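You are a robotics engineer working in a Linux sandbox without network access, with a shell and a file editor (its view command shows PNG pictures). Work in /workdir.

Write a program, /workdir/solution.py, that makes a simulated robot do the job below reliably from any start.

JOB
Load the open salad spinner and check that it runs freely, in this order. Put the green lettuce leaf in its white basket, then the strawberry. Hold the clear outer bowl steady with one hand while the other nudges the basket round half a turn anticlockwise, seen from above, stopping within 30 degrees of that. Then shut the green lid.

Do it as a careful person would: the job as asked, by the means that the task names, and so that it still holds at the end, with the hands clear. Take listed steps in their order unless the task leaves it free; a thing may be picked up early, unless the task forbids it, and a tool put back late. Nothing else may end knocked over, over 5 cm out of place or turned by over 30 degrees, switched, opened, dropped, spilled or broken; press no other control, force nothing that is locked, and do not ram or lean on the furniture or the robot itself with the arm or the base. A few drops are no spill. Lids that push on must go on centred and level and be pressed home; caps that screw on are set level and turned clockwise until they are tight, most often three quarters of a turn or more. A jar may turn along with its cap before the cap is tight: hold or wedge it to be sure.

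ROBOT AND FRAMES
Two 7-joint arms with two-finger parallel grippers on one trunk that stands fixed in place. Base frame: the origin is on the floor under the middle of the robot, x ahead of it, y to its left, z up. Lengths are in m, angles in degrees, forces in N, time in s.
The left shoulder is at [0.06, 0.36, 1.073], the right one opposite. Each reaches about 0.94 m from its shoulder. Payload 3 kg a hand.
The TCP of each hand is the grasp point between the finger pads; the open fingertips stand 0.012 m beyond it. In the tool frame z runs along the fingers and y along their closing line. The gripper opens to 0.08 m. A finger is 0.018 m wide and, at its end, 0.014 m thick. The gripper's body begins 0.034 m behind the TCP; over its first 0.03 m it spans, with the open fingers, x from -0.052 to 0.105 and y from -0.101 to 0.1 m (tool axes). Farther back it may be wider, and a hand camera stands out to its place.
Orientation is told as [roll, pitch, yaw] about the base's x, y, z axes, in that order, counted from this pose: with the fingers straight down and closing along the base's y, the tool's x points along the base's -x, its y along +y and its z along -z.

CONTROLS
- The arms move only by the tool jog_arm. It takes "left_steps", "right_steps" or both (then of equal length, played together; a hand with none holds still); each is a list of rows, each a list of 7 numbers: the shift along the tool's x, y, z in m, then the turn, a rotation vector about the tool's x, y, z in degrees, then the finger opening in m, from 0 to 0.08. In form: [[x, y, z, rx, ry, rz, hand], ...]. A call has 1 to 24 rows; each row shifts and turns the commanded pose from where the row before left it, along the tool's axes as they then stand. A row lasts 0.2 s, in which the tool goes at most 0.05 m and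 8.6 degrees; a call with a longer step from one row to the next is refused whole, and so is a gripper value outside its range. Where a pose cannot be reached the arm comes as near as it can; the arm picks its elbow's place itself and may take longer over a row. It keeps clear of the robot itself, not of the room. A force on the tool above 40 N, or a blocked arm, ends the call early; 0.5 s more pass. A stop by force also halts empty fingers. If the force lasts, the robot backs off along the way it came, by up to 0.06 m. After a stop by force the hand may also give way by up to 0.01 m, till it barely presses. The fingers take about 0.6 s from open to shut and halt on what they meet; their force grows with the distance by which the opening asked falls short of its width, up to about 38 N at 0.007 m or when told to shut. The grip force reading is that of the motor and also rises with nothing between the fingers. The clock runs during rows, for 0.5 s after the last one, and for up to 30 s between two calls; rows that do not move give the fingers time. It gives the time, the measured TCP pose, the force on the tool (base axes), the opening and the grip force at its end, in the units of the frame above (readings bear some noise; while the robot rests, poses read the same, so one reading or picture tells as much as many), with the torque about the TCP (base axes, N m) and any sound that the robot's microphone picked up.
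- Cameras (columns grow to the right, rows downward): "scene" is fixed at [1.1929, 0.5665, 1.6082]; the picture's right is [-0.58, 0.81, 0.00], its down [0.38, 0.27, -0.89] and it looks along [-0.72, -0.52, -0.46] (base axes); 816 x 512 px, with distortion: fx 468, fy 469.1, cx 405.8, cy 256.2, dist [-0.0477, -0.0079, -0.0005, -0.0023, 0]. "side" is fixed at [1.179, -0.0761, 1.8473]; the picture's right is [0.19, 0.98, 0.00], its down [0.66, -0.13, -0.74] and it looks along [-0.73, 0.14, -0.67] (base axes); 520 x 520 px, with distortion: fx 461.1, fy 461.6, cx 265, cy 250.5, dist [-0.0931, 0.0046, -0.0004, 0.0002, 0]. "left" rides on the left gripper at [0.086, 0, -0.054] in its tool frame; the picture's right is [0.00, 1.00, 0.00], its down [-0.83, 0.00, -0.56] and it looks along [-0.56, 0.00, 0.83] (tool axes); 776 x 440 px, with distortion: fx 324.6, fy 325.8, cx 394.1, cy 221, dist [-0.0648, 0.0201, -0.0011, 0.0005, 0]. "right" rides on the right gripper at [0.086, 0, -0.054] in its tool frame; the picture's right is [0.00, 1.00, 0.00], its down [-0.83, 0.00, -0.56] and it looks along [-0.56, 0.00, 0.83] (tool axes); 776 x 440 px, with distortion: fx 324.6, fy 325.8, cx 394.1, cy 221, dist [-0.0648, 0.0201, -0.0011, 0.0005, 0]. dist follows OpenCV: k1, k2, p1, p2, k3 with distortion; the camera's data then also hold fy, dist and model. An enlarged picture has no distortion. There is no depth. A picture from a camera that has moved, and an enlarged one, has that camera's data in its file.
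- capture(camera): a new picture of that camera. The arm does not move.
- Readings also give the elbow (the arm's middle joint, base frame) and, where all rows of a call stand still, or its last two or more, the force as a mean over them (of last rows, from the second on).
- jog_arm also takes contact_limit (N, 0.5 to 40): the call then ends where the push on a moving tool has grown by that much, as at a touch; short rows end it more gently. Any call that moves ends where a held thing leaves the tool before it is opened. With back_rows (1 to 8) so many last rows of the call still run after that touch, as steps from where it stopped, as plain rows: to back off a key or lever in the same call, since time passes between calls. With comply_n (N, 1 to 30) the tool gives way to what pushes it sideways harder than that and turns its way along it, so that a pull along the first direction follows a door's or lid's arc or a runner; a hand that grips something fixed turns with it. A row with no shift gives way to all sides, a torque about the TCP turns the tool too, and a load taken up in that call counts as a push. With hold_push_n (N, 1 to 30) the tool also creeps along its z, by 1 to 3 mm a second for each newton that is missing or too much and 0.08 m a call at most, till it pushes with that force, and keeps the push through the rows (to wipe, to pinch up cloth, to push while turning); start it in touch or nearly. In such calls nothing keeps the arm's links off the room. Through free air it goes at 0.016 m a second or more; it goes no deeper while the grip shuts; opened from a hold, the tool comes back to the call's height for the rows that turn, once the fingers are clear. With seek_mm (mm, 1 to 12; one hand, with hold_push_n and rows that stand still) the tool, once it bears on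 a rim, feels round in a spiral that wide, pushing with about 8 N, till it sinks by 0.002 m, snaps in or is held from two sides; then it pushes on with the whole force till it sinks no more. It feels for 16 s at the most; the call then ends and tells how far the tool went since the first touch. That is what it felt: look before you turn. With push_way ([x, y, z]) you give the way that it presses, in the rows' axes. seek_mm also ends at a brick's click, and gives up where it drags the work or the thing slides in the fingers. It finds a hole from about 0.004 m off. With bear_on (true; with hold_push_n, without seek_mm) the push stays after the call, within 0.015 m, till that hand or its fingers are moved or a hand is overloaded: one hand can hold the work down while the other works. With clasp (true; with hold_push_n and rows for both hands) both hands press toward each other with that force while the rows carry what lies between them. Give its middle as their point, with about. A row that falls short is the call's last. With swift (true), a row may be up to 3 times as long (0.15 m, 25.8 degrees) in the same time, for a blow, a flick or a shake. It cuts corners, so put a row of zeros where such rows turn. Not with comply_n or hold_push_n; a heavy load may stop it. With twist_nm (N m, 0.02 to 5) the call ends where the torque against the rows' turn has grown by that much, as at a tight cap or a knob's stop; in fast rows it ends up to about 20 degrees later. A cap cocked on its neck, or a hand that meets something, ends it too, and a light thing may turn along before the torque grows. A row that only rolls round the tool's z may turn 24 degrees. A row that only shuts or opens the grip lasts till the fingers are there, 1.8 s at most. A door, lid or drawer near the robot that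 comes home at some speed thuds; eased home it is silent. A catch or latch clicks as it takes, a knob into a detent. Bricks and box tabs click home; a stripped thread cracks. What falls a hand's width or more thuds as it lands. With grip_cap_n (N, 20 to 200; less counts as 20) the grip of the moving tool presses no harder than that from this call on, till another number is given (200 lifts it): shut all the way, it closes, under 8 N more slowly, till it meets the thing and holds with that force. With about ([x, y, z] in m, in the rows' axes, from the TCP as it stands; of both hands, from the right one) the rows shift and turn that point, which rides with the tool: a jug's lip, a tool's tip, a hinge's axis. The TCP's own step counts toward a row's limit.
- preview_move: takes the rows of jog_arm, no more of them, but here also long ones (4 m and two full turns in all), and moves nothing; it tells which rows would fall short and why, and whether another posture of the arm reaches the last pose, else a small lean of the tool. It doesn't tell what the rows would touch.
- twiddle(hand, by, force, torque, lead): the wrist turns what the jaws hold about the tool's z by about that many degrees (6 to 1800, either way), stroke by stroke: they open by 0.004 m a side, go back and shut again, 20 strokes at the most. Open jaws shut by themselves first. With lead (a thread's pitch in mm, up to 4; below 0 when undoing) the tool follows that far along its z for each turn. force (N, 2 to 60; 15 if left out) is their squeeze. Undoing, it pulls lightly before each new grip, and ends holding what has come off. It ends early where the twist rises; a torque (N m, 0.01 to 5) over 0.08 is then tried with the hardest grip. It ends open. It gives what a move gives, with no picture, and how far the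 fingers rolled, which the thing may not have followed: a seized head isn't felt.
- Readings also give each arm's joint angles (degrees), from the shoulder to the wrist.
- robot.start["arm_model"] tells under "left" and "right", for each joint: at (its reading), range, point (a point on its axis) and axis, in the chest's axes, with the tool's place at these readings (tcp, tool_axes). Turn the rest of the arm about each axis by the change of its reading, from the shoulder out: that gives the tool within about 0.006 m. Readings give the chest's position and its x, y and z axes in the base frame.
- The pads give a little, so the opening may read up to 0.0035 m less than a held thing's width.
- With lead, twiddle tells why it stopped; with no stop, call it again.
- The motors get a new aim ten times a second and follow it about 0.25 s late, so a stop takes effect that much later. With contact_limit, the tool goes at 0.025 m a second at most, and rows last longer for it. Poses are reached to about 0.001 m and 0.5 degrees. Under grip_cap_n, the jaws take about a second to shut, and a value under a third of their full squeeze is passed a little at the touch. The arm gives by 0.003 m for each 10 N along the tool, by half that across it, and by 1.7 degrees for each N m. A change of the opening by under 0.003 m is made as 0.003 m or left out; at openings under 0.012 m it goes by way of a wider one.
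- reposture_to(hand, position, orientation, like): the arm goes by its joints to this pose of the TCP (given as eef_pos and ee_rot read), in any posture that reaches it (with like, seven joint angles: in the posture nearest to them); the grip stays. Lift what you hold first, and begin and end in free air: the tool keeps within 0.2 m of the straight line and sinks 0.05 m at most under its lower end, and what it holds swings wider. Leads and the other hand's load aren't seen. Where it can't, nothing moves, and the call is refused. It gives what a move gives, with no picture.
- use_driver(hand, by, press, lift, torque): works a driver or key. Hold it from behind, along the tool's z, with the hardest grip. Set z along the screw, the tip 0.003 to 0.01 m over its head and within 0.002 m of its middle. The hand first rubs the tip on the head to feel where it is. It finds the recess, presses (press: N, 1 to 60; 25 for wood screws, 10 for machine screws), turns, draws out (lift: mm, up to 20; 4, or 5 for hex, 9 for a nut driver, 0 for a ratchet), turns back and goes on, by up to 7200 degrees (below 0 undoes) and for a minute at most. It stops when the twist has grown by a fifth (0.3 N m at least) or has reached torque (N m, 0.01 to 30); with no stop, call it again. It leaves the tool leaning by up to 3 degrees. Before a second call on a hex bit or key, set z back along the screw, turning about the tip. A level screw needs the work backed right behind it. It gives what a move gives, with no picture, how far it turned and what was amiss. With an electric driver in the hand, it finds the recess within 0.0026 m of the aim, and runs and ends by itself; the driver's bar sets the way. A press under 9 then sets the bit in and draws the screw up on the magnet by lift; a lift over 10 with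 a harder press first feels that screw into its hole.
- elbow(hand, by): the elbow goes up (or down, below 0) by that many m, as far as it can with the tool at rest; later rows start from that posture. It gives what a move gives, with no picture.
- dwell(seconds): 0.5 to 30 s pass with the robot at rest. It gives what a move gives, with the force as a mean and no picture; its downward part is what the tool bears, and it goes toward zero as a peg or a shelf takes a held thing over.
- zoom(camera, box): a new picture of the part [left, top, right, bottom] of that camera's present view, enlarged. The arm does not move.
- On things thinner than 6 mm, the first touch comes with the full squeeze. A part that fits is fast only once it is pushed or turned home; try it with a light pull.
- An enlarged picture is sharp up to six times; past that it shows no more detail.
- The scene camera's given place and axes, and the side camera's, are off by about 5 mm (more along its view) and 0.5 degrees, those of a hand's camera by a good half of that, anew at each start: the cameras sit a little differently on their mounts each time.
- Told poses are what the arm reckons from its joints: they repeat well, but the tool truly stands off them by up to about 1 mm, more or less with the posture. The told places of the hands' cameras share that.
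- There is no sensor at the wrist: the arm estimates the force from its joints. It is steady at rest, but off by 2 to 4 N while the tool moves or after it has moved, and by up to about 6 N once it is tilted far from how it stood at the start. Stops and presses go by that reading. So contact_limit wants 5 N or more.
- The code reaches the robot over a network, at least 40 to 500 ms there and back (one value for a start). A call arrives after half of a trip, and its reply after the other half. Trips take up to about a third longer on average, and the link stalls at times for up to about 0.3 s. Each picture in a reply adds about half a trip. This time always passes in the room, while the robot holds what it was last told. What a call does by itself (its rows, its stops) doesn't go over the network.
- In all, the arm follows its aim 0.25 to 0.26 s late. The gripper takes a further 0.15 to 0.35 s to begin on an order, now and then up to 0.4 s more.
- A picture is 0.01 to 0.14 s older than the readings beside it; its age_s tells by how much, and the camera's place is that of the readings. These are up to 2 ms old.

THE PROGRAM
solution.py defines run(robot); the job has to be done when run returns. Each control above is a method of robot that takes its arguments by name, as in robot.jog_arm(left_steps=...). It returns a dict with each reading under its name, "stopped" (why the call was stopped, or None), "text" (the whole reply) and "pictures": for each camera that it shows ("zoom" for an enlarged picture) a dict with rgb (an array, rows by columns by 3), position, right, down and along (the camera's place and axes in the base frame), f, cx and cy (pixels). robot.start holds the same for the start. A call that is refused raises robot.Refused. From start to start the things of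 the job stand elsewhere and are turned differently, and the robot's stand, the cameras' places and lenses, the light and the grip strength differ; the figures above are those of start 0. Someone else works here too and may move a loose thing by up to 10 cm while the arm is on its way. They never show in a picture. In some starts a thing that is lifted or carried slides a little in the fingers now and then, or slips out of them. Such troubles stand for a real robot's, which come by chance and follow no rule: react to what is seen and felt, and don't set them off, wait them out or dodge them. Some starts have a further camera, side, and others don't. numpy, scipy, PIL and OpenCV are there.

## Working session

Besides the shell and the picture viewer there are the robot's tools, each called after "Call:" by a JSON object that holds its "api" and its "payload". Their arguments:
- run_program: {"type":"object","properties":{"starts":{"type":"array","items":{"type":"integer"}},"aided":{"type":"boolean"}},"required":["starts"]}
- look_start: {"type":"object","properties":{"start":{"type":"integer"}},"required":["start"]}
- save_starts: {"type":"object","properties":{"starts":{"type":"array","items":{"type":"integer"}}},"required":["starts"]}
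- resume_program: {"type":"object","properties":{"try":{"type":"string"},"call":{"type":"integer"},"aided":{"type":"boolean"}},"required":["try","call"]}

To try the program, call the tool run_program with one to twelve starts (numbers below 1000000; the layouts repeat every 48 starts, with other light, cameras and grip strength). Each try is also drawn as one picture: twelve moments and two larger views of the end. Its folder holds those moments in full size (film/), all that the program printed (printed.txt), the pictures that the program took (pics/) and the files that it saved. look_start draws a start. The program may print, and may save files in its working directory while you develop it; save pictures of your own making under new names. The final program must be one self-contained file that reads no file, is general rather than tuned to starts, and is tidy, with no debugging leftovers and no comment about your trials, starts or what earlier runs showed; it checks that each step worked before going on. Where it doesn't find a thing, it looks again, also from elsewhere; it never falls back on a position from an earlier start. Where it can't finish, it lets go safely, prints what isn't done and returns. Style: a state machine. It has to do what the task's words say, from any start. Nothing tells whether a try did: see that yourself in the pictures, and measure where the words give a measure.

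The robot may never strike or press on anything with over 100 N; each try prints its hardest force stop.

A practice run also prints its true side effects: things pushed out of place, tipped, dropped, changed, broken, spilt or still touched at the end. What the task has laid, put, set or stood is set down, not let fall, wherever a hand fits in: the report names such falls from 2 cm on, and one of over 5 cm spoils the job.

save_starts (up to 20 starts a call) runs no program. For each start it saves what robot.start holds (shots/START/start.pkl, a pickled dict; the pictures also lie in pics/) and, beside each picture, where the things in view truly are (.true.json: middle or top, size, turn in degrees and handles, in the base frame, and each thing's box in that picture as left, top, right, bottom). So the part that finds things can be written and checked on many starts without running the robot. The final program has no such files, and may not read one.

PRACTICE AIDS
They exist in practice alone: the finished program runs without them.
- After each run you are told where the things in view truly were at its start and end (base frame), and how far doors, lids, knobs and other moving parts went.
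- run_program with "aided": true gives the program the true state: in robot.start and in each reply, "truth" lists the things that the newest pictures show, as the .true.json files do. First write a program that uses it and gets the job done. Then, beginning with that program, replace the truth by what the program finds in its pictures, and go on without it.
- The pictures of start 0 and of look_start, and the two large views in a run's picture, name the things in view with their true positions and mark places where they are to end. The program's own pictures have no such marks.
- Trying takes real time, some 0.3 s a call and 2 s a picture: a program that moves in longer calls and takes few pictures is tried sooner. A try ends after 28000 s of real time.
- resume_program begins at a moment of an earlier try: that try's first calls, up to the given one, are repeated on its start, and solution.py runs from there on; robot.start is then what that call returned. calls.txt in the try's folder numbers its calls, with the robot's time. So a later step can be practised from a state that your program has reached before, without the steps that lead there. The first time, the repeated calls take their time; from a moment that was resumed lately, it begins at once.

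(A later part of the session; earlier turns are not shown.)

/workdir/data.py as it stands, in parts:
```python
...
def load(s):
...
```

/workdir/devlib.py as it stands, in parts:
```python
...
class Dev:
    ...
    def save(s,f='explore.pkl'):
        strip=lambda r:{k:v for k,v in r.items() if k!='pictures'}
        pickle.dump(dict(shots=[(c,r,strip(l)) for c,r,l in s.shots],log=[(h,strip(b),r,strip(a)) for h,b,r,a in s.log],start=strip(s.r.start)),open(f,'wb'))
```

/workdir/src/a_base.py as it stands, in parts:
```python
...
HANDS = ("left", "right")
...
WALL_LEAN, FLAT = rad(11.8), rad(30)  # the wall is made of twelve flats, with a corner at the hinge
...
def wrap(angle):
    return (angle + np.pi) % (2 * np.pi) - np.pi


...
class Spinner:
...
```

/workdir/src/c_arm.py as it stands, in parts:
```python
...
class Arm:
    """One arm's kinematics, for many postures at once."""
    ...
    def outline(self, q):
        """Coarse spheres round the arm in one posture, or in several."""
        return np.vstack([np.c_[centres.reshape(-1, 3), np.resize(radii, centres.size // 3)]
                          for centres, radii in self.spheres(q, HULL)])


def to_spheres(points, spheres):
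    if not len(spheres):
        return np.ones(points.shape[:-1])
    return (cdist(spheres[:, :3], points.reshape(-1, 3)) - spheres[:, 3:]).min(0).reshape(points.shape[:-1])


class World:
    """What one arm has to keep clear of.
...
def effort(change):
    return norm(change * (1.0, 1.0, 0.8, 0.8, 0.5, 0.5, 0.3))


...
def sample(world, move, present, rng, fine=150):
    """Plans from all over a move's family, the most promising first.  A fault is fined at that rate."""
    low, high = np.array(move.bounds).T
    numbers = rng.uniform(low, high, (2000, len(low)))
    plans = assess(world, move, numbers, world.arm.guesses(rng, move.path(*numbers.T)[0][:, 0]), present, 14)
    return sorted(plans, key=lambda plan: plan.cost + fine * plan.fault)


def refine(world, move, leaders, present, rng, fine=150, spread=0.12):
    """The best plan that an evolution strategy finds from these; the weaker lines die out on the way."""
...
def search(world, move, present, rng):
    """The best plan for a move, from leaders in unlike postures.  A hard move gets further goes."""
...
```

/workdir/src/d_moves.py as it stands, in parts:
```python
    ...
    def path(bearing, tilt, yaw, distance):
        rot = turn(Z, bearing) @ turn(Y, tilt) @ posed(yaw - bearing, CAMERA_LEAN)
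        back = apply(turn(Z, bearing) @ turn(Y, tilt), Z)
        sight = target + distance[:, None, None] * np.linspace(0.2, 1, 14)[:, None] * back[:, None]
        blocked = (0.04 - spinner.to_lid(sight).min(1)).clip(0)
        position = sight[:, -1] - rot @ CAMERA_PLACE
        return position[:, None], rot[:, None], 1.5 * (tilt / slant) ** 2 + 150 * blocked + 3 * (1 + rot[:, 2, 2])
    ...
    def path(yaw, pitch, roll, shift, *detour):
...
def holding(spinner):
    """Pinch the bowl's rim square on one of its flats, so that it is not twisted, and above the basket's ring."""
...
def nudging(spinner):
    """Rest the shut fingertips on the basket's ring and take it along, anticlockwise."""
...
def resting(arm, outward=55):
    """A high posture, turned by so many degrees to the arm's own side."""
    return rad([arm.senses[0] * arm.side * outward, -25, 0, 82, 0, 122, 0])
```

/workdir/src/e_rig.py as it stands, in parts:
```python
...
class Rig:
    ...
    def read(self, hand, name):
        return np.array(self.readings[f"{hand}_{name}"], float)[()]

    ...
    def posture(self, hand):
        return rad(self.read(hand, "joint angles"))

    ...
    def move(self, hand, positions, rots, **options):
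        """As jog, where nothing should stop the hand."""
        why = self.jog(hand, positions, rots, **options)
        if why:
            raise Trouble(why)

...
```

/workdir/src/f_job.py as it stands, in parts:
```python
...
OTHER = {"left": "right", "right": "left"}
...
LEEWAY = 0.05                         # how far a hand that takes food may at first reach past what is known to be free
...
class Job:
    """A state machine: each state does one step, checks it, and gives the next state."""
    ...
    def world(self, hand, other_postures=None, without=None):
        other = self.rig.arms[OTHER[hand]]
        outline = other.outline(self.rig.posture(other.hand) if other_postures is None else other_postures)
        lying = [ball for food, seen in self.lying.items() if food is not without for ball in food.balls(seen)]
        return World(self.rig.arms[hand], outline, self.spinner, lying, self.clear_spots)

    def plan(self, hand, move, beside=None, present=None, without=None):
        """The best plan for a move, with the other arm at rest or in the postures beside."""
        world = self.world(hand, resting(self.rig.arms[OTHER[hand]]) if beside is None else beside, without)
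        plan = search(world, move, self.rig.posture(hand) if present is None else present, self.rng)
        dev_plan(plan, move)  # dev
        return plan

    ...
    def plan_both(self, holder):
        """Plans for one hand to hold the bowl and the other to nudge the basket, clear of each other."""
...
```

```bash
cd /workdir; grep -v repost runs/050_start30/printed.txt | grep -vE "^ +$|STATE choose|spinner" | cut -c1-200 | head -70
```

```text
STATE survey 0.0
    food lettuce leaf [ 0.7914 -0.3424] -88 w 1.83 eyes 3 ERR [1.4 9.6] -4
    food strawberry [0.6631 0.2917] 0 w 3.49 eyes 4 ERR [2.1 3.7] -68
STATE pick 0.0
    plan grasping right cost 30.39 fault 0.0013 [-0.841  0.933  0.    -0.004 -0.028 -0.018  0.016] [ -84.   88.   81.  118.  -78.   29. -199.]
    plan placing right cost 1.83 fault 0.0006 [ 1.256  0.133 -0.272 -0.007  0.002  0.961] [-31.  16.  62. 103. -34.  68. -31.]
    plan grasping left cost 11.56 fault 0.1293 [ 0.401 -0.905  0.    -0.004 -0.019 -0.032  0.006] [ 32.  80.  40.  25. -15.  32. -32.]
        16.9 right jog_ar at [ 0.4137 -0.2534  1.4358] off [0.  0.  0.1] F [ 0.  -0.7  0.6] gap 0.0801/0.0800 0.1 N 
    food lettuce leaf [ 0.7947 -0.361 ] -82 w 0.82 eyes 1 ERR [ 4.7 -9. ] 2
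    plan grasping right cost 41.31 fault 0.0006 [-0.94   0.842  0.    -0.006 -0.022 -0.017  0.01 ] [ -84.   86.   84.  116.  -74.   36. -200.]
    food lettuce leaf [ 0.794  -0.3612] -82 w 0.83 eyes 1 ERR [ 4.  -9.2] 2
    plan grasping right cost 41.22 fault 0.0011 [-0.94   0.842  0.    -0.006 -0.022 -0.017  0.01 ] [ -84.   85.   84.  116.  -73.   35. -201.]
        43.5 right jog_ar at [ 0.771  -0.3756  0.939 ] off [-0.7  0.3 -0.2] F [-2.  -1.7  0. ] gap 0.0801/0.0800 0.0 N 
    food lettuce leaf [ 0.7919 -0.3613] -82 w 0.83 eyes 1 ERR [ 1.9 -9.3] 2
        45.8 right jog_ar at [ 0.7902 -0.3575  0.9161] off [-0.3  0.3  0.2] F [-1.8 -2.3 -0.8] gap 0.0801/0.0800 0.2 N 
        47.0 right jog_ar at [ 0.7902 -0.3578  0.9162] off [-0.3 -0.   0.3] F [-2.  -2.  -1.1] gap 0.0801/0.0800 0.1 N 
        48.2 right jog_ar at [ 0.7902 -0.3578  0.9162] off [-0.3 -0.   0.3] F [-2.1 -2.  -1.2] gap 0.0801/0.0775 0.2 N 
        50.8 right jog_ar at [ 0.7148 -0.4073  0.9665] off [0.2 0.4 0. ] F [ 0.3 -1.2 -0.8] gap 0.0801/0.0775 0.1 N 
pick: the lettuce leaf has slipped out
STATE recover 50.8
STATE survey 50.8
    food lettuce leaf [ 0.7939 -0.3609] -82 w 2.57 eyes 3 ERR [ 3.9 -8.9] 2
    food strawberry [0.6613 0.2875] 0 w 3.39 eyes 3 ERR [ 0.3 -0.5] -68
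STATE pick 50.8
    plan grasping right cost 16.53 fault 0.0056 [ 0.574  0.229  0.     0.008  0.014 -0.034  0.025] [-44.  82.  98.  62. -74. 105.  72.]
    plan grasping left cost 8.91 fault 0.1504 [ 0.306 -0.823  0.     0.001 -0.012 -0.019  0.008] [ 32.  70.  26.  40.  -4.  30. -30.]
pick: the lettuce leaf is out of reach
STATE recover 50.8
STATE survey 50.8
    food lettuce leaf [ 0.7938 -0.3609] -82 w 2.59 eyes 3 ERR [ 3.8 -8.9] 2
    food strawberry [0.6612 0.2876] 0 w 3.41 eyes 3 ERR [ 0.2 -0.4] -68
STATE pick 50.8
    plan grasping right cost 6.86 fault 0.0005 [ 0.101  0.314  0.    -0.     0.01  -0.015  0.006] [-46.  68.  79.  65. -48.  89.  94.]
    plan placing right cost 1.23 fault 0.0006 [ 0.461  0.14  -0.367  0.001  0.001  0.957] [-16.  21.  49.  92. -36.  86.  12.]
    plan grasping left cost 10.43 fault 0.1432 [ 0.252 -0.837  0.    -0.007 -0.034 -0.016  0.016] [ 32.  70.  27.  41.   1.  24. -37.]
        69.1 right jog_ar at [ 0.7148 -0.4074  0.9665] off [0.2 0.3 0. ] F [ 0.2 -1.3 -0.8] gap 0.0801/0.0800 0.1 N 
    food lettuce leaf [ 0.7928 -0.3631] -82 w 0.84 eyes 1 ERR [  2.8 -11.1] 2
    plan grasping right cost 6.35 fault 0.0000 [ 0.101  0.314  0.    -0.     0.01  -0.015  0.006] [-46.  64.  74.  66. -42.  87.  92.]
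        84.8 right jog_ar at [ 0.7957 -0.3749  0.9486] off [ 0.1 -0.   0. ] F [-1.3 -0.3  0.7] gap 0.0801/0.0800 0.1 N 
    food lettuce leaf [ 0.7922 -0.3642] -82 w 0.82 eyes 1 ERR [  2.2 -12.2] 2
        86.9 right jog_ar at [ 0.7934 -0.3672  0.926 ] off [ 0.3 -2.8 10.7] F [ 0.2  0.4 -1.8] gap 0.0801/0.0800 0.0 N stopped in row 2 (right hand): the force on the tool changed by as much as was as
pick: stopped in row 2 (right hand): the force on the tool changed by as much as was asked; the commanded pose now lies on the row's line, as far along as the tool got
STATE recover 86.9
        88.1 right jog_ar at [ 0.7934 -0.3674  0.9263] off [ 0.  -0.2  0.3] F [-0.3  0.7 -0.7] gap 0.0801/0.0800 0.1 N 
        90.3 right jog_ar at [ 0.7849 -0.3909  1.0168] off [ 1.2 -0.8 -0.1] F [ 1.1  0.2 -3.3] gap 0.0801/0.0800 0.1 N 
STATE survey 90.3
    food lettuce leaf [ 0.7924 -0.3633] -83 w 2.72 eyes 3 ERR [  2.4 -11.3] 1
    food strawberry [0.6611 0.2877] 0 w 3.40 eyes 3 ERR [ 0.1 -0.3] -68
STATE pick 90.3
    plan grasping right cost 70.65 fault 0.0015 [-1.045  0.937  0.    -0.008 -0.042 -0.015  0.038] [ -77.   65.   67.  120.  -63.    5. -196.]
    plan placing right cost 1.61 fault 0.0003 [ 1.275  0.145 -0.293 -0.005  0.003  0.96 ] [-34.  18.  66. 103. -38.  68. -30.]
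    plan grasping left cost 10.63 fault 0.1442 [ 0.288 -0.879  0.    -0.004  0.016  0.048  0.018] [ 32.  82.  26.  24.   8.  29. -45.]
       102.7 right jog_ar at [ 0.7849 -0.3908  1.0172] off [ 1.2 -0.7  0.3] F [ 0.5  0.2 -2.5] gap 0.0801/0.0800 0.0 N 
    food lettuce leaf [ 0.7946 -0.3603] -83 w 0.80 eyes 1 ERR [ 4.6 -8.3] 1
    plan grasping right cost 70.16 fault 0.0023 [-1.045  0.937  0.    -0.008 -0.042 -0.015  0.038] [ -76.   66.   67.  120.  -65.    5. -194.]
       117.8 right jog_ar at [ 0.7676 -0.3716  0.936 ] off [-0.3  0.1 -0.3] F [-4.7 -2.1 -0.1] gap 0.0801/0.0800 0.0 N 
    food lettuce leaf [ 0.7925 -0.3615] -83 w 0.82 eyes 1 ERR [ 2.5 -9.5] 1
       120.0 right jog_ar at [ 0.7904 -0.3543  0.9154] off [-0.1  0.5 -0.2] F [-2.6 -1.   0.7] gap 0.0801/0.0800 0.1 N 
       121.2 right jog_ar at [ 0.7904 -0.3543  0.9154] off [-0.1  0.5 -0.2] F [-2.6 -1.   0.7] gap 0.0801/0.0800 0.0 N 
       122.5 right jog_ar at [ 0.7904 -0.3543  0.9154] off [-0.1  0.5 -0.2] F [-2.6 -0.9  0.7] gap 0.0801/0.0775 0.2 N 
       125.1 right jog_ar at [ 0.7155 -0.3924  0.9362] off [ 0.3  0.  -0.1] F [-1.8 -1.7 -0.4] gap 0.0801/0.0775 0.1 N 
pick: the lettuce leaf has slipped out
STATE recover 125.1
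STATE survey 125.1
    food lettuce leaf [ 0.7948 -0.3607] -82 w 2.54 eyes 3 ERR [ 4.8 -8.7] 2
    food strawberry [0.6611 0.2877] 0 w 3.40 eyes 3 ERR [ 0.1 -0.3] -68
STATE pick 125.1
    plan grasping right cost 78.25 fault 0.0017 [-1.064  0.939  0.    -0.008 -0.045 -0.009  0.036] [ -78.   70.   69.  119.  -69.   10. -193.]
    plan placing right cost 1.62 fault 0.0006 [ 0.894  0.147 -0.297 -0.003  0.003  0.96 ] [-26.  20.  60.  98. -37.  78. -10.]
    plan grasping left cost 12.40 fault 0.1482 [ 0.385 -0.916  0.    -0.005 -0.034  0.036  0.004] [ 37.  67.  12.  42.  18.  24. -38.]
```

```bash
cd /workdir; cat > t40.py <<'E'
import sys,time
exec(''.join(open('src/'+f).read() for f in('a_base.py','b_vision.py','c_arm.py','d_moves.py')))
from data import load
np.set_printoptions(precision=3,suppress=True,linewidth=200)
for s in map(int,sys.argv[1:]):
    d,T=load(s); rng=np.random.default_rng(s); arms={h:Arm(h,d) for h in HANDS}; sp=Spinner(np.r_[T['c'],0],T['hinge'])
    other=dict(left='right',right='left'); rest={h:resting(arms[h]) for h in HANDS}
    print(s,sp,np.degrees(sp.facing))
    for h in HANDS:
      for name,mv in (('hold',holding(sp)),('nudge',nudging(sp))):
        for k in range(2):
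          w=World(arms[h],arms[other[h]].outline(rest[other[h]]),sp,[],[T['leaf'],T['berry']])
          t=time.time(); g=search(w,mv,rest[h],rng)
          print(h,name,'cost %.2f fault %.4f'%(g.cost,g.fault),g.numbers,np.degrees(g.postures[0]).round(),'%.1fs'%(time.time()-t),flush=True)
E
export OMP_NUM_THREADS=1 OPENBLAS_NUM_THREADS=1; python t40.py 28
```

```text
28 Spinner(centre=array([0.646, 0.03 , 0.   ]), facing=np.float64(-2.371900005023484), lid=np.float64(1.8325957145940461)) -135.89985971490438
left hold cost 0.35 fault 0.0000 [-2.308 -0.334  0.002] [-18.  12.  36. 104.   5.  63.  14.] 0.7s
left hold cost 0.35 fault 0.0000 [-2.342 -1.     0.002] [-18.  12.  36. 104.   5.  63.  14.] 0.7s
left nudge cost 0.49 fault 0.0000 [ 1.6   -1.83  -0.003 -0.002] [-11.  22.  38.  92. -14.  71.   1.] 1.1s
left nudge cost 0.49 fault 0.0000 [ 1.61  -1.672  0.004  0.015] [ -9.  22.  36.  91. -13.  72.  10.] 1.1s
right hold cost 0.63 fault 0.0000 [-1.852  0.867  0.023] [ -97.  -54.  112.   61.   37.   90. -181.] 0.6s
right hold cost 0.72 fault 0.0000 [-2.036 -0.473 -0.039] [ 64.  37. -25.  65.   3.  81.  13.] 0.6s
right nudge cost 1.08 fault 0.0001 [ 2.188 -1.158 -0.003  0.053] [ 72.  55. -65.  55.  49.  96. -20.] 1.3s
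right nudge cost 1.08 fault 0.0001 [ 2.094 -0.284 -0.002  0.013] [ 71.  54. -63.  55.  47.  92. -64.] 1.0s
```

```bash
cd /workdir; cat > t41.py <<'E'
import sys,time,types
exec(''.join(open('src/'+f).read() for f in('a_base.py','b_vision.py','c_arm.py','d_moves.py','e_rig.py','f_job.py')))
from data import load
np.set_printoptions(precision=3,suppress=True,linewidth=200)
V='v' in sys.argv
def dev_plan(plan,move):
    if V: print('    plan', move.path.__qualname__.split('.')[0], plan.hand, 'cost %.2f fault %.4f' % (plan.cost, plan.fault), plan.numbers.round(3), np.degrees(plan.postures[0]).round())
def mkjob(d,T,seed,sp=None):
    j=Job.__new__(Job); arms={h:Arm(h,d) for h in HANDS}
    j.rig=types.SimpleNamespace(arms=arms,posture=lambda h:resting(arms[h]))
    j.rng=np.random.default_rng(seed); j.spinner=sp or Spinner(np.r_[T['c'],0],T['hinge']); j.lying={}; j.clear_spots=[T['leaf'],T['berry']]; j.leeway=LEEWAY
    return j
if __name__=='__main__':
  for s in map(int,[a for a in sys.argv[1:] if a!='v']):
    d,T=load(s)
    for seed in range(2):
        j=mkjob(d,T,seed); t=time.time()
        out=[j.plan_both(h) for h in HANDS]
        print(s,' | '.join('%s %.2f/%.4f %.2f/%.4f'%(a.hand[0],a.cost,a.fault,b.cost,b.fault) for a,b in out),'%.1fs'%(time.time()-t),flush=True)
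E
export OMP_NUM_THREADS=1 OPENBLAS_NUM_THREADS=1; python t41.py 28 v
```

```text
    plan nudging right cost 6.23 fault 0.0067 [-1.234 -3.399 -0.332  0.139] [ 89.  57. -87.  88.  38.  79. -77.]
    plan holding left cost 2.00 fault 0.0000 [-2.409 -0.626  0.143] [-44.  43.  79.  92. -28.  81.  35.]
    plan nudging left cost 0.51 fault 0.0000 [ 1.761  3.461 -0.001 -0.001] [-15.  19.  41.  96. -13.  70. -46.]
    plan holding right cost 5.45 fault 0.0116 [0.824 0.024 0.538] [ -8.  64.  72.  40. -32. 118.  37.]
28 l 2.00/0.0000 6.23/0.0067 | r 5.45/0.0116 0.51/0.0000 15.5s
    plan nudging right cost 6.18 fault 0.0037 [-1.208 -3.411 -0.349  0.147] [  87.   76. -102.   86.   58.   91.  -86.]
    plan holding left cost 2.52 fault 0.0000 [-2.346 -0.047  0.225] [-41.  55.  85.  84. -37.  92.  39.]
    plan nudging left cost 0.51 fault 0.0000 [ 1.805 -2.945 -0.006  0.027] [-14.  19.  41.  96. -13.  72. -51.]
    plan holding right cost 5.44 fault 0.0116 [0.678 0.647 0.537] [ -8.  64.  72.  40. -32. 118.  37.]
28 l 2.52/0.0000 6.18/0.0037 | r 5.44/0.0116 0.51/0.0000 15.7s
```

```bash
cd /workdir; cat > t42.py <<'E'
exec(open('t41.py').read().split("if __name__")[0])
for s in map(int,[a for a in sys.argv[1:] if a!='v']):
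    d,T=load(s)
    for seed in range(3):
        j=mkjob(d,T,seed); t=time.time(); out=[]
        for holder in HANDS:
            hold=j.plan(holder,holding(j.spinner)); nudge=j.plan(OTHER[holder],nudging(j.spinner),hold.postures[-1]); out.append((hold,nudge))
            nudge=j.plan(OTHER[holder],nudging(j.spinner)); hold=j.plan(holder,holding(j.spinner),nudge.postures[[0,2,5]]); out.append((hold,nudge))
        print(s,' | '.join('%s %.2f/%.4f %.2f/%.4f'%(a.hand[0],a.cost,a.fault,b.cost,b.fault) for a,b in out),'%.1fs'%(time.time()-t),flush=True)
E
export OMP_NUM_THREADS=1 OPENBLAS_NUM_THREADS=1; python t42.py 28 v
```

```text
    plan holding left cost 0.35 fault 0.0000 [-2.328 -0.124  0.002] [-18.  12.  36. 104.   5.  63.  14.]
    plan nudging right cost 4.95 fault 0.0088 [-2.288 -0.287 -0.262  0.015] [  57.   21.  -27.   87.    8.   89. -169.]
    plan nudging right cost 1.08 fault 0.0001 [ 2.122 -1.759 -0.004  0.023] [ 71.  52. -60.  56.  44.  92.  19.]
    plan holding left cost 5.39 fault 0.0451 [-2.23   0.615 -0.556] [ -14.   68.   83.   40.  -42.  124. -146.]
    plan holding right cost 0.57 fault 0.0000 [-1.852 -0.723 -0.027] [-96. -56. 109.  62.  40.  90.  -2.]
    plan nudging left cost 5.38 fault 0.0140 [-2.001 -0.063 -0.304 -0.072] [  37.   24.   -5.   83.   19.   81. -106.]
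    plan nudging left cost 0.49 fault 0.0000 [ 1.517 -1.823  0.     0.004] [ -5.  22.  31.  90. -12.  72.  -5.]
    plan holding right cost 5.45 fault 0.0116 [0.842 0.553 0.538] [ -8.  64.  72.  40. -32. 118.  37.]
28 l 0.35/0.0000 4.95/0.0088 | l 5.39/0.0451 1.08/0.0001 | r 0.57/0.0000 5.38/0.0140 | r 5.45/0.0116 0.49/0.0000 22.6s
    plan holding left cost 0.35 fault 0.0000 [-2.425 -0.398  0.003] [-18.  12.  36. 104.   5.  64.  14.]
    plan nudging right cost 4.91 fault 0.0088 [-2.293 -0.283 -0.259  0.012] [  56.   21.  -27.   87.    8.   88. -169.]
    plan nudging right cost 1.08 fault 0.0001 [ 2.138 -0.481  0.004  0.032] [ 73.  58. -71.  54.  54.  97. -57.]
    plan holding left cost 3.31 fault 0.0807 [-2.958  0.099 -0.208] [  -7.   78.  114.   38.  -88.  125. -174.]
    plan holding right cost 0.57 fault 0.0000 [-1.919 -0.528 -0.025] [-97. -54. 111.  61.  37.  89.  -1.]
    plan nudging left cost 5.26 fault 0.0152 [-2.056 -0.04  -0.292 -0.086] [  35.   24.   -3.   82.   17.   82. -106.]
    plan nudging left cost 0.49 fault 0.0000 [ 1.577 -1.574 -0.004  0.01 ] [-10.  22.  36.  91. -14.  72.  14.]
    plan holding right cost 5.14 fault 0.0126 [0.629 0.794 0.513] [-11.  60.  67.  46. -27. 114.  36.]
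28 l 0.35/0.0000 4.91/0.0088 | l 3.31/0.0807 1.08/0.0001 | r 0.57/0.0000 5.26/0.0152 | r 5.14/0.0126 0.49/0.0000 22.6s
    plan holding left cost 0.35 fault 0.0000 [-2.281 -0.542  0.002] [-18.  12.  36. 104.   5.  63.  14.]
    plan nudging right cost 4.89 fault 0.0087 [-2.306 -0.27  -0.257  0.001] [  57.   21.  -28.   88.    9.   88. -170.]
    plan nudging right cost 1.08 fault 0.0001 [ 2.113 -1.85  -0.006  0.023] [ 73.  58. -70.  55.  53.  95.  22.]
    plan holding left cost 5.39 fault 0.0438 [-2.588  0.196 -0.556] [ -14.   69.   84.   40.  -44.  124. -146.]
    plan holding right cost 0.72 fault 0.0000 [-1.927 -0.305 -0.037] [ 63.  37. -25.  65.   3.  81.  13.]
    plan nudging left cost 5.71 fault 0.0252 [-2.379  0.188 -0.319 -0.159] [  27.   25.    9.   79.    8.   92. -108.]
    plan nudging left cost 0.49 fault 0.0000 [ 1.481 -1.785 -0.003 -0.003] [-10.  24.  38.  89. -15.  72.  -2.]
    plan holding right cost 5.44 fault 0.0116 [0.748 0.518 0.537] [ -8.  64.  72.  40. -32. 118.  37.]
28 l 0.35/0.0000 4.89/0.0087 | l 5.39/0.0438 1.08/0.0001 | r 0.72/0.0000 5.71/0.0252 | r 5.44/0.0116 0.49/0.0000 23.2s
```

```bash
cd /workdir; cat > t43.py <<'E'
exec(open('t41.py').read().split("if __name__")[0])
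for s in map(int,[a for a in sys.argv[1:] if a!='v']):
    d,T=load(s); j=mkjob(d,T,0)
    C={}
    for h in HANDS:
        w=j.world(h,resting(j.rig.arms[OTHER[h]]))
        for name,mv in (('hold',holding(j.spinner)),('nudge',nudging(j.spinner))):
            C[h,name]=[]
            for k in range(12):
                lo=wrap(k*FLAT); m=replace(mv,bounds=[(lo+.001,lo+FLAT-.001),*mv.bounds[1:]])
                pl=sample(w,m,j.rig.posture(h),j.rng,300); leaders=[]
                for p in pl[:300]:
                    if len(leaders)<8 and all(effort(p.postures[0]-o.postures[0])>.45 for o in leaders): leaders.append(p)
                p=refine(w,m,leaders,j.rig.posture(h),j.rng,300)
                b=p.positions[-2]-j.spinner.centre
                print(h,name,'%4.0f'%np.degrees(np.arctan2(b[1],b[0])),'%.2f %.4f'%(p.cost,p.fault),p.numbers,np.degrees(p.postures[0]).round(),flush=True)
                C[h,name].append(p)
    for h in HANDS:
        print('holder',h)
        for a in C[h,'hold']:
            if a.usable:
                o=j.rig.arms[h].outline(a.postures[-1]); row=[]
                for b in C[OTHER[h],'nudge']:
                    n=j.rig.arms[OTHER[h]].outline(b.postures[[2,5]])
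                    row.append('%4.0f'%(1000*(to_spheres(n[:,:3],o)-n[:,3]).min()) if b.usable else '   .')
                print('%5.2f'%a.numbers[0],*row)
E
export OMP_NUM_THREADS=1 OPENBLAS_NUM_THREADS=1; time python t43.py 28
```

```text
left hold -121 3.18 0.0553 [ 0.414  0.398 -0.043] [ 10.  30.  46.  82. -34.  80.  28.]
left hold  -92 3.45 0.0545 [ 0.929 -0.855  0.134] [  41.   40.    2.   57.  -15.   86. -137.]
left hold  -65 5.47 0.0655 [ 1.267  0.749 -0.485] [ 65.  70. -77.  34.  38.  94.  54.]
left hold  -26 4.30 0.1070 [2.087 0.836 0.611] [ 24.  46. -14.  54.  43. 101.  77.]
left hold    4 6.06 0.0004 [ 2.131 -0.045 -0.552] [  5.  58.  25.  34.  12.  91. -68.]
left hold   30 0.68 0.0000 [ 2.879 -0.498 -0.129] [  5.  45.  23.  51.  -2.  88. -39.]
left hold   59 0.40 0.0000 [-3.141 -0.667 -0.02 ] [ -8.  29.  31.  79.  -3.  77. -11.]
left hold   89 0.35 0.0000 [-2.473 -0.471  0.003] [-19.  12.  37. 104.   5.  64.  14.]
left hold  119 0.38 0.0000 [-1.636 -0.961  0.019] [-22.  -3.  41. 120.  13.  55.  41.]
left hold  149 0.62 0.0000 [-1.478  0.247 -0.006] [ -5. -10.  32. 128.   8.  49. -98.]
left hold  177 1.75 0.0000 [-0.62   0.804 -0.269] [-64.  43. 106. 128. -47.  53. -27.]
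left hold -152 3.19 0.0417 [-0.089  0.926 -0.083] [ 13.   6.  31. 111. -15.  57. -11.]
left nudge   45 0.60 0.0000 [ 0.522 -1.176 -0.011 -0.02 ] [ 11.  41.  22.  60. -14.  81. -23.]
left nudge   75 0.53 0.0000 [ 1.046 -1.119 -0.006 -0.017] [  0.  31.  29.  77. -15.  75.  10.]
left nudge   99 0.49 0.0000 [ 1.457 -1.683 -0.    -0.003] [ -4.  23.  30.  88. -12.  72.  -0.]
left nudge  106 0.49 0.0000 [ 1.596 -1.618 -0.003  0.01 ] [-11.  22.  38.  91. -14.  72.  13.]
left nudge  135 0.57 0.0000 [ 2.095  3.339 -0.004  0.065] [-24.  17.  51. 101. -11.  72. -33.]
left nudge  165 0.70 0.0000 [ 2.619  1.654 -0.009  0.067] [-48.  46.  93. 106. -43.  81. -75.]
left nudge -166 1.24 0.0000 [-3.141  1.036 -0.062  0.196] [-44.  62. 100. 107. -50.  84. -70.]
left nudge -127 3.51 0.0006 [-2.488  0.182 -0.286 -0.113] [-19.  68.  97.  81. -52. 107. -79.]
left nudge  -74 1.64 0.0001 [-1.572 -0.922 -0.095 -0.209] [ -0.  72.  97.  54. -66. 111. -98.]
left nudge  -44 1.05 0.0001 [-1.048 -1.72  -0.05  -0.129] [   4.   66.   81.   46.  -58.  101. -122.]
left nudge  -15 0.78 0.0003 [-0.525  0.708 -0.031 -0.061] [ 10.  58.  54.  41. -40.  93.  38.]
left nudge   15 0.68 0.0001 [-0.001 -0.68  -0.042 -0.025] [ 16.  47.  23.  49. -16.  84. -21.]
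right hold -116 6.39 0.0419 [0.434 0.081 0.611] [-42.  75.  98.  90. -39.  92.  81.]
right hold  -86 5.49 0.0116 [0.922 0.193 0.54 ] [ -8.  65.  72.  39. -32. 119.  37.]
right hold  -62 3.62 0.0316 [ 1.214  0.776 -0.165] [ 67.  37. -64.  86.  49.  76. -31.]
right hold  -33 6.91 0.0353 [ 1.709  0.68  -0.276] [ 17.  37.   3.  64.  18.  74. -42.]
right hold   -6 12.99 0.0427 [ 2.171  0.798 -0.611] [  4.  63.  43.  32.  -1.  86. -61.]
right hold   25 5.21 0.1902 [ 3.025 -0.668  0.521] [ 34.  44. -23.  57.  47.  98.  79.]
right hold   64 5.23 0.0384 [-2.619 -0.556 -0.611] [-117.  -58.  144.   42.   -5.   86.   69.]
right hold   91 1.20 0.0001 [-2.417 -0.986 -0.247] [-111.  -64.  112.   37.   40.   93.   32.]
right hold  119 0.72 0.0000 [-1.973 -1.    -0.039] [ 63.  37. -25.  65.   2.  81.  13.]
right hold  148 1.01 0.0000 [-1.37   0.872 -0.168] [  29.   29.   26.   77.  -25.   86. -181.]
right hold  175 3.38 0.0006 [-0.695  0.267 -0.503] [  16.   30.   47.   84.  -44.   98. -200.]
right hold -156 6.21 0.0419 [-0.066  0.313 -0.611] [-55. -49.  88. 115.  15.  60.  93.]
right nudge   47 6.34 0.0027 [ 0.523 -0.858 -0.349 -0.304] [ 71.  69. -83.  56.  50.  77.  54.]
right nudge   78 3.03 0.0000 [ 1.046  1.042 -0.175 -0.39 ] [ 72.  66. -77.  53.  47.  77. -81.]
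right nudge  106 1.43 0.0000 [ 1.57  -1.299 -0.031 -0.225] [ 75.  64. -78.  56.  55.  84.  20.]
right nudge  134 1.08 0.0001 [ 2.069 -0.651  0.001  0.003] [ 73.  58. -70.  55.  53.  94. -44.]
right nudge  135 1.08 0.0000 [ 2.095 -2.39  -0.017  0.013] [ 73.  55. -66.  57.  49.  93.  55.]
right nudge  164 1.34 0.0000 [ 2.619 -1.207 -0.024  0.189] [ 77.  61. -80.  57.  57. 108. -46.]
right nudge -167 2.37 0.0004 [-3.141  0.073 -0.12   0.304] [  83.   74. -103.   64.   67.  122. -161.]
right nudge -135 5.04 0.0005 [-2.617  0.038 -0.349  0.075] [  60.   28.  -32.   79.   15.   98. -170.]
right nudge -106 5.38 0.0006 [-2.093 -0.552 -0.349  0.098] [  74.   32.  -52.   82.   12.   94. -173.]
right nudge  -69 5.42 0.0006 [-1.452 -0.326 -0.313  0.121] [  86.   78. -105.   85.   60.  100.  110.]
right nudge  -46 6.24 0.0053 [-1.046  1.088 -0.349  0.193] [  88.   77. -102.   89.   63.   85.    6.]
right nudge   16 5.82 0.0184 [-0.001 -0.985 -0.349 -0.087] [ 72.  73. -94.  63.  65.  84.  79.]
holder left
 2.13  -71  -74  -84  -84  -79  -83  -62  -16   -8   -6    .    .
 2.88  -83  -62  -61  -66  -70  -64  -74  -42  -32   -8    .    .
-3.14  -73 -101  -90  -85  -82  -87  -79  -18  -12   -8    .    .
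-2.47  -63  -79  -78  -85  -81  -78  -67  -23  -19  -28    .    .
-1.64  -92  -70  -98  -88  -93  -91  -95  -35  -38  -28    .    .
-1.48  -91  -81  -85  -87  -88  -89  -91  -80  -57  -66    .    .
-0.62  -75  -79 -100  -85  -88  -89  -88  -69  -75  -65    .    .
holder right
-2.42  -58  -75  -88  -88  -82  -86  -89  -66  -88  -87  -71  -41
-1.97  -53  -74  -96 -101  -88  -99  -95  -72  -87  -89  -78  -56
-1.37  -73  -68  -90 -101  -91  -90  -96  -72  -86  -84  -80  -76
-0.70  -49  -52  -59  -69  -89 -100  -95  -93  -62  -54  -66  -62
real	0m48.463s
user	0m45.556s
sys	0m1.578s
```

```bash
cd /workdir; cat > t44.py <<'E'
exec(open('t41.py').read().split("if __name__")[0])
for s in map(int,[a for a in sys.argv[1:] if a!='v']):
    d,T=load(s)
    for seed in range(4):
        j=mkjob(d,T,seed)
        for holder in HANDS[:1]:
            t=time.time(); hold,nudge=j.plan_both(holder); out=[(hold,nudge)]
            for k in range(3):
                nudge=j.plan(OTHER[holder],nudging(j.spinner),hold.postures[-1]); out.append((hold,nudge))
                hold=j.plan(holder,holding(j.spinner),nudge.postures[[0,2,5]])
            print(s,' | '.join('%s %.2f/%.4f %.2f/%.4f'%(a.hand[0],a.cost,a.fault,b.cost,b.fault) for a,b in out),'%.1fs'%(time.time()-t),flush=True)
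            print(hold.numbers,np.degrees(hold.postures[0]).round(),nudge.numbers,np.degrees(nudge.postures[0]).round())
E
export OMP_NUM_THREADS=1 OPENBLAS_NUM_THREADS=1; time python t44.py 28
```

```text
28 l 2.00/0.0000 6.23/0.0067 | l 2.00/0.0000 6.53/0.0040 | l 2.27/0.0000 6.51/0.0037 | l 2.39/0.0000 6.31/0.0036 33.8s
[-2.234 -0.705  0.219] [-41.  54.  84.  84. -36.  91.  39.] [-1.212 -3.408 -0.349  0.144] [  87.   74. -100.   86.   56.   89.  -86.]
28 l 2.52/0.0000 6.18/0.0037 | l 2.52/0.0000 6.12/0.0039 | l 2.56/0.0000 6.07/0.0038 | l 2.55/0.0000 6.28/0.0038 33.1s
[-2.281 -0.404  0.21 ] [-41.  52.  83.  85. -35.  90.  38.] [-1.205 -3.418 -0.349  0.148] [ 88.  72. -98.  87.  54.  87. -84.]
28 l 3.71/0.0011 5.21/0.0069 | l 3.71/0.0011 5.94/0.0038 | l 2.55/0.0000 6.23/0.0039 | l 2.35/0.0000 6.39/0.0037 36.6s
[-2.141 -0.174  0.215] [-41.  53.  84.  85. -36.  90.  39.] [-1.201  2.866 -0.349  0.147] [ 88.  73. -99.  87.  55.  88. -85.]
28 l 2.38/0.0000 5.82/0.0038 | l 2.38/0.0000 6.31/0.0037 | l 2.52/0.0000 6.23/0.0037 | l 2.51/0.0000 6.22/0.0036 32.5s
[-2.325 -0.5    0.221] [-41.  54.  84.  84. -36.  91.  39.] [-1.209 -3.412 -0.349  0.145] [  87.   75. -101.   86.   57.   90.  -86.]
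real	2m16.464s
user	2m10.612s
sys	0m4.352s
```

```bash
cd /workdir; cat > t45.py <<'E'
exec(open('t41.py').read().split("if __name__")[0])
for s in map(int,[a for a in sys.argv[1:] if a!='v']):
    d,T=load(s); j=mkjob(d,T,0)
    for h in HANDS:
        w=j.world(h,resting(j.rig.arms[OTHER[h]])); mv=holding(j.spinner)
        for k in range(12):
            lo=wrap(k*FLAT); m=replace(mv,bounds=[(lo+.001,lo+FLAT-.001),*mv.bounds[1:]])
            if sample(w,m,j.rig.posture(h),j.rng,300)[0].fault>0.03: continue
            hold=j.plan(h,m)
            if not hold.usable: continue
            b=hold.positions[-1]-j.spinner.centre; out=[]
            for it in range(2):
                nudge=j.plan(OTHER[h],nudging(j.spinner),hold.postures[-1]); out.append((hold,nudge))
                if nudge.sound: break
                hold=j.plan(h,m,nudge.postures[[0,2,5]])
            print(h,'%4.0f'%np.degrees(np.arctan2(b[1],b[0])),' | '.join('%.2f/%.4f %.2f/%.4f'%(a.cost,a.fault,b.cost,b.fault) for a,b in out),hold.numbers,np.degrees(hold.postures[0]).round(),nudge.numbers,np.degrees(nudge.postures[0]).round(),flush=True)
E
export OMP_NUM_THREADS=1 OPENBLAS_NUM_THREADS=1; time python t45.py 28
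```

```text
left   -1 6.06/0.0006 6.39/0.0080 | 7.90/0.0039 6.25/0.0056 [ 2.581 -1.    -0.611] [  3.  53.  23.  44.  19.  85. -71.] [ 2.792 -2.911 -0.349 -0.143] [ 86.  40. -70.  86.  59.  88.  35.]
left   29 0.68/0.0000 5.42/0.0128 | 2.76/0.0000 6.52/0.0057 [ 2.91  -0.884 -0.364] [-16.  36.  42.  77.  -1.  66. -40.] [-1.225 -3.402 -0.349  0.152] [ 89.  58. -87.  89.  39.  79. -78.]
left   59 0.40/0.0000 5.33/0.0079 | 2.31/0.0006 5.95/0.0057 [-2.867  0.353  0.056] [ -36.   63.   90.   79.  -52.   89. -167.] [-1.964 -0.73  -0.328  0.037] [  75.   33.  -56.   82.   15.   93. -172.]
left   89 0.35/0.0000 4.88/0.0088 | 2.44/0.0039 6.31/0.0037 [-2.601 -0.682  0.213] [-41.  53.  84.  85. -35.  90.  38.] [-1.217  2.882 -0.349  0.14 ] [ 87.  72. -98.  86.  54.  88. -85.]
left  119 0.38/0.0000 6.28/0.0157 | 2.72/0.0000 5.78/0.0091 [-1.662  0.446 -0.422] [ -53.   34.   79.  102.   -7.   76. -126.] [-1.236 -3.378 -0.3    0.145] [ 89.  56. -87.  89.  39.  79. -78.]
left  149 0.62/0.0000 6.12/0.0186 | 3.52/0.0002 6.28/0.0158 [-1.161  0.717 -0.574] [ -74.   33.   98.  124.    2.   54. -102.] [-1.953 -2.569 -0.349 -0.131] [ 64.  34. -48.  75.  20. 102. -67.]
left  179 1.75/0.0000 5.63/0.0200 | 5.35/0.0006 6.27/0.0152 [-0.835  0.706 -0.611] [-64.  78. 105. 134. -70.  56. -23.] [-1.93  -2.606 -0.349 -0.122] [ 67.  36. -52.  75.  21. 102. -68.]
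right   89 1.20/0.0002 4.76/0.0029 | 5.66/0.0446 3.04/0.0000 [-2.617 -0.546 -0.563] [  95.   87. -106.   74.   70.   79.   17.] [-0.854  0.694 -0.194 -0.108] [ 44.  38. -20.  64.  24.  75.  -2.]
right  119 0.57/0.0000 5.30/0.0137 | 3.15/0.0323 5.88/0.0038 [-1.776 -0.412  0.034] [  75.   83. -118.   49.   91.  117.   -7.] [-1.411  2.915 -0.348 -0.119] [ 55.  34. -34.  75.  40.  79.  87.]
right  149 1.01/0.0000 10.15/0.0034 | 2.19/0.0006 6.51/0.0004 [-1.481 -0.619  0.084] [ 19.  25.  37.  85. -28.  79.   1.] [ 0.458  3.002  0.349 -0.464] [ -14.   82.  107.   49.  -63.   99. -129.]
right  179 3.38/0.0006 4.28/0.0002 [-0.92   0.451 -0.504] [  16.   30.   47.   84.  -44.   98. -200.] [1.52  2.292 0.199 0.385] [ -13.   77.  106.   48.  -69.  127. -112.]
real	3m3.433s
user	2m56.553s
sys	0m6.337s
```

```bash
cd /workdir; python - <<'E'
import re,glob
from collections import Counter
C=Counter(); ex=[]
for f in sorted(glob.glob('runs/04[2-7]_start*/printed.txt'))+['runs/050_start30/printed.txt']:
    last={}
    for l in open(f):
        m=re.match(r'\s+[\d.]+ (\w+) \w+ at.*gap ([\d.]+)/([\d.]+) ([\d.]+) N',l)
        if m:
            h,g,o,F=m.group(1),float(m.group(2)),float(m.group(3)),float(m.group(4))
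            if h in last:
                pg,po=last[h]
                if abs(o-(pg-0.0026))<0.00006 and o!=po and pg>0.02:
                    k=(round((po-o)*1e4),round((pg-g)*1e4)) 
                    if F<0.35: C[k]+=1
            last[h]=g,o
import itertools
for k,v in itertools.groupby(sorted(C),key=lambda k:k[0]): print(k,[(kk[1],C[kk]) for kk in v])
E
```

```text
9 [(29, 1)]
10 [(30, 1)]
11 [(32, 1)]
12 [(29, 1)]
13 [(32, 1)]
14 [(30, 1)]
17 [(30, 1)]
20 [(31, 1), (32, 1)]
21 [(31, 1)]
22 [(30, 2), (31, 3)]
23 [(30, 3), (32, 1)]
24 [(29, 1), (30, 6), (31, 2), (32, 9)]
25 [(0, 7), (27, 2), (29, 20), (30, 24), (31, 21), (32, 22), (33, 5)]
26 [(27, 2), (28, 10), (29, 8), (30, 98), (31, 28), (32, 5)]
27 [(28, 8), (29, 17), (30, 30), (31, 8), (32, 1)]
28 [(28, 5), (29, 22), (30, 1), (31, 7), (32, 2), (33, 2)]
29 [(27, 3), (28, 4), (29, 19), (30, 11), (31, 6), (32, 12), (33, 1)]
30 [(27, 2), (28, 6), (29, 14), (30, 101), (31, 11), (32, 8)]
31 [(27, 3), (28, 4), (29, 10), (30, 11), (31, 6), (32, 2)]
32 [(27, 1), (28, 5), (29, 18), (30, 8), (31, 1)]
33 [(25, 1), (29, 2)]
```

```bash
cd /workdir; ls runs/050_start30/pics | grep png | sed -n 1,30p | tr '\n' ' '; ls runs/050_start30/film; python - <<'E'
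from PIL import Image
import glob
fs=sorted(glob.glob('/workdir/shots/30/pics/000_s*.png'))
ims=[Image.open(f) for f in fs]; print(fs,[i.size for i in ims])
c=Image.new('RGB',(sum(i.size[0] for i in ims),520)); x=0
for i in ims: c.paste(i,(x,0)); x+=i.size[0]
c.save('/workdir/tmp/v.png')
E
```

```text
000_left.png 000_right.png 000_scene.png 000_side.png 016_right.png 019_right.png 021_right.png 028_right.png 029_scene.png 030_side.png 031_left.png 032_right.png 033_scene.png 034_side.png 035_left.png 036_right.png 045_right.png 048_right.png 053_scene.png 054_side.png 055_left.png 056_right.png 066_right.png 068_right.png 074_right.png 075_scene.png 076_side.png 077_left.png 078_right.png 082_right.png 00_0s.png
01_32s.png
02_51s.png
03_76s.png
04_103s.png
05_121s.png
06_149s.png
07_173s.png
08_206s.png
09_248s.png
10_278s.png
11_329s.png
['/workdir/shots/30/pics/000_scene.png', '/workdir/shots/30/pics/000_side.png'] [(816, 512), (520, 520)]
```

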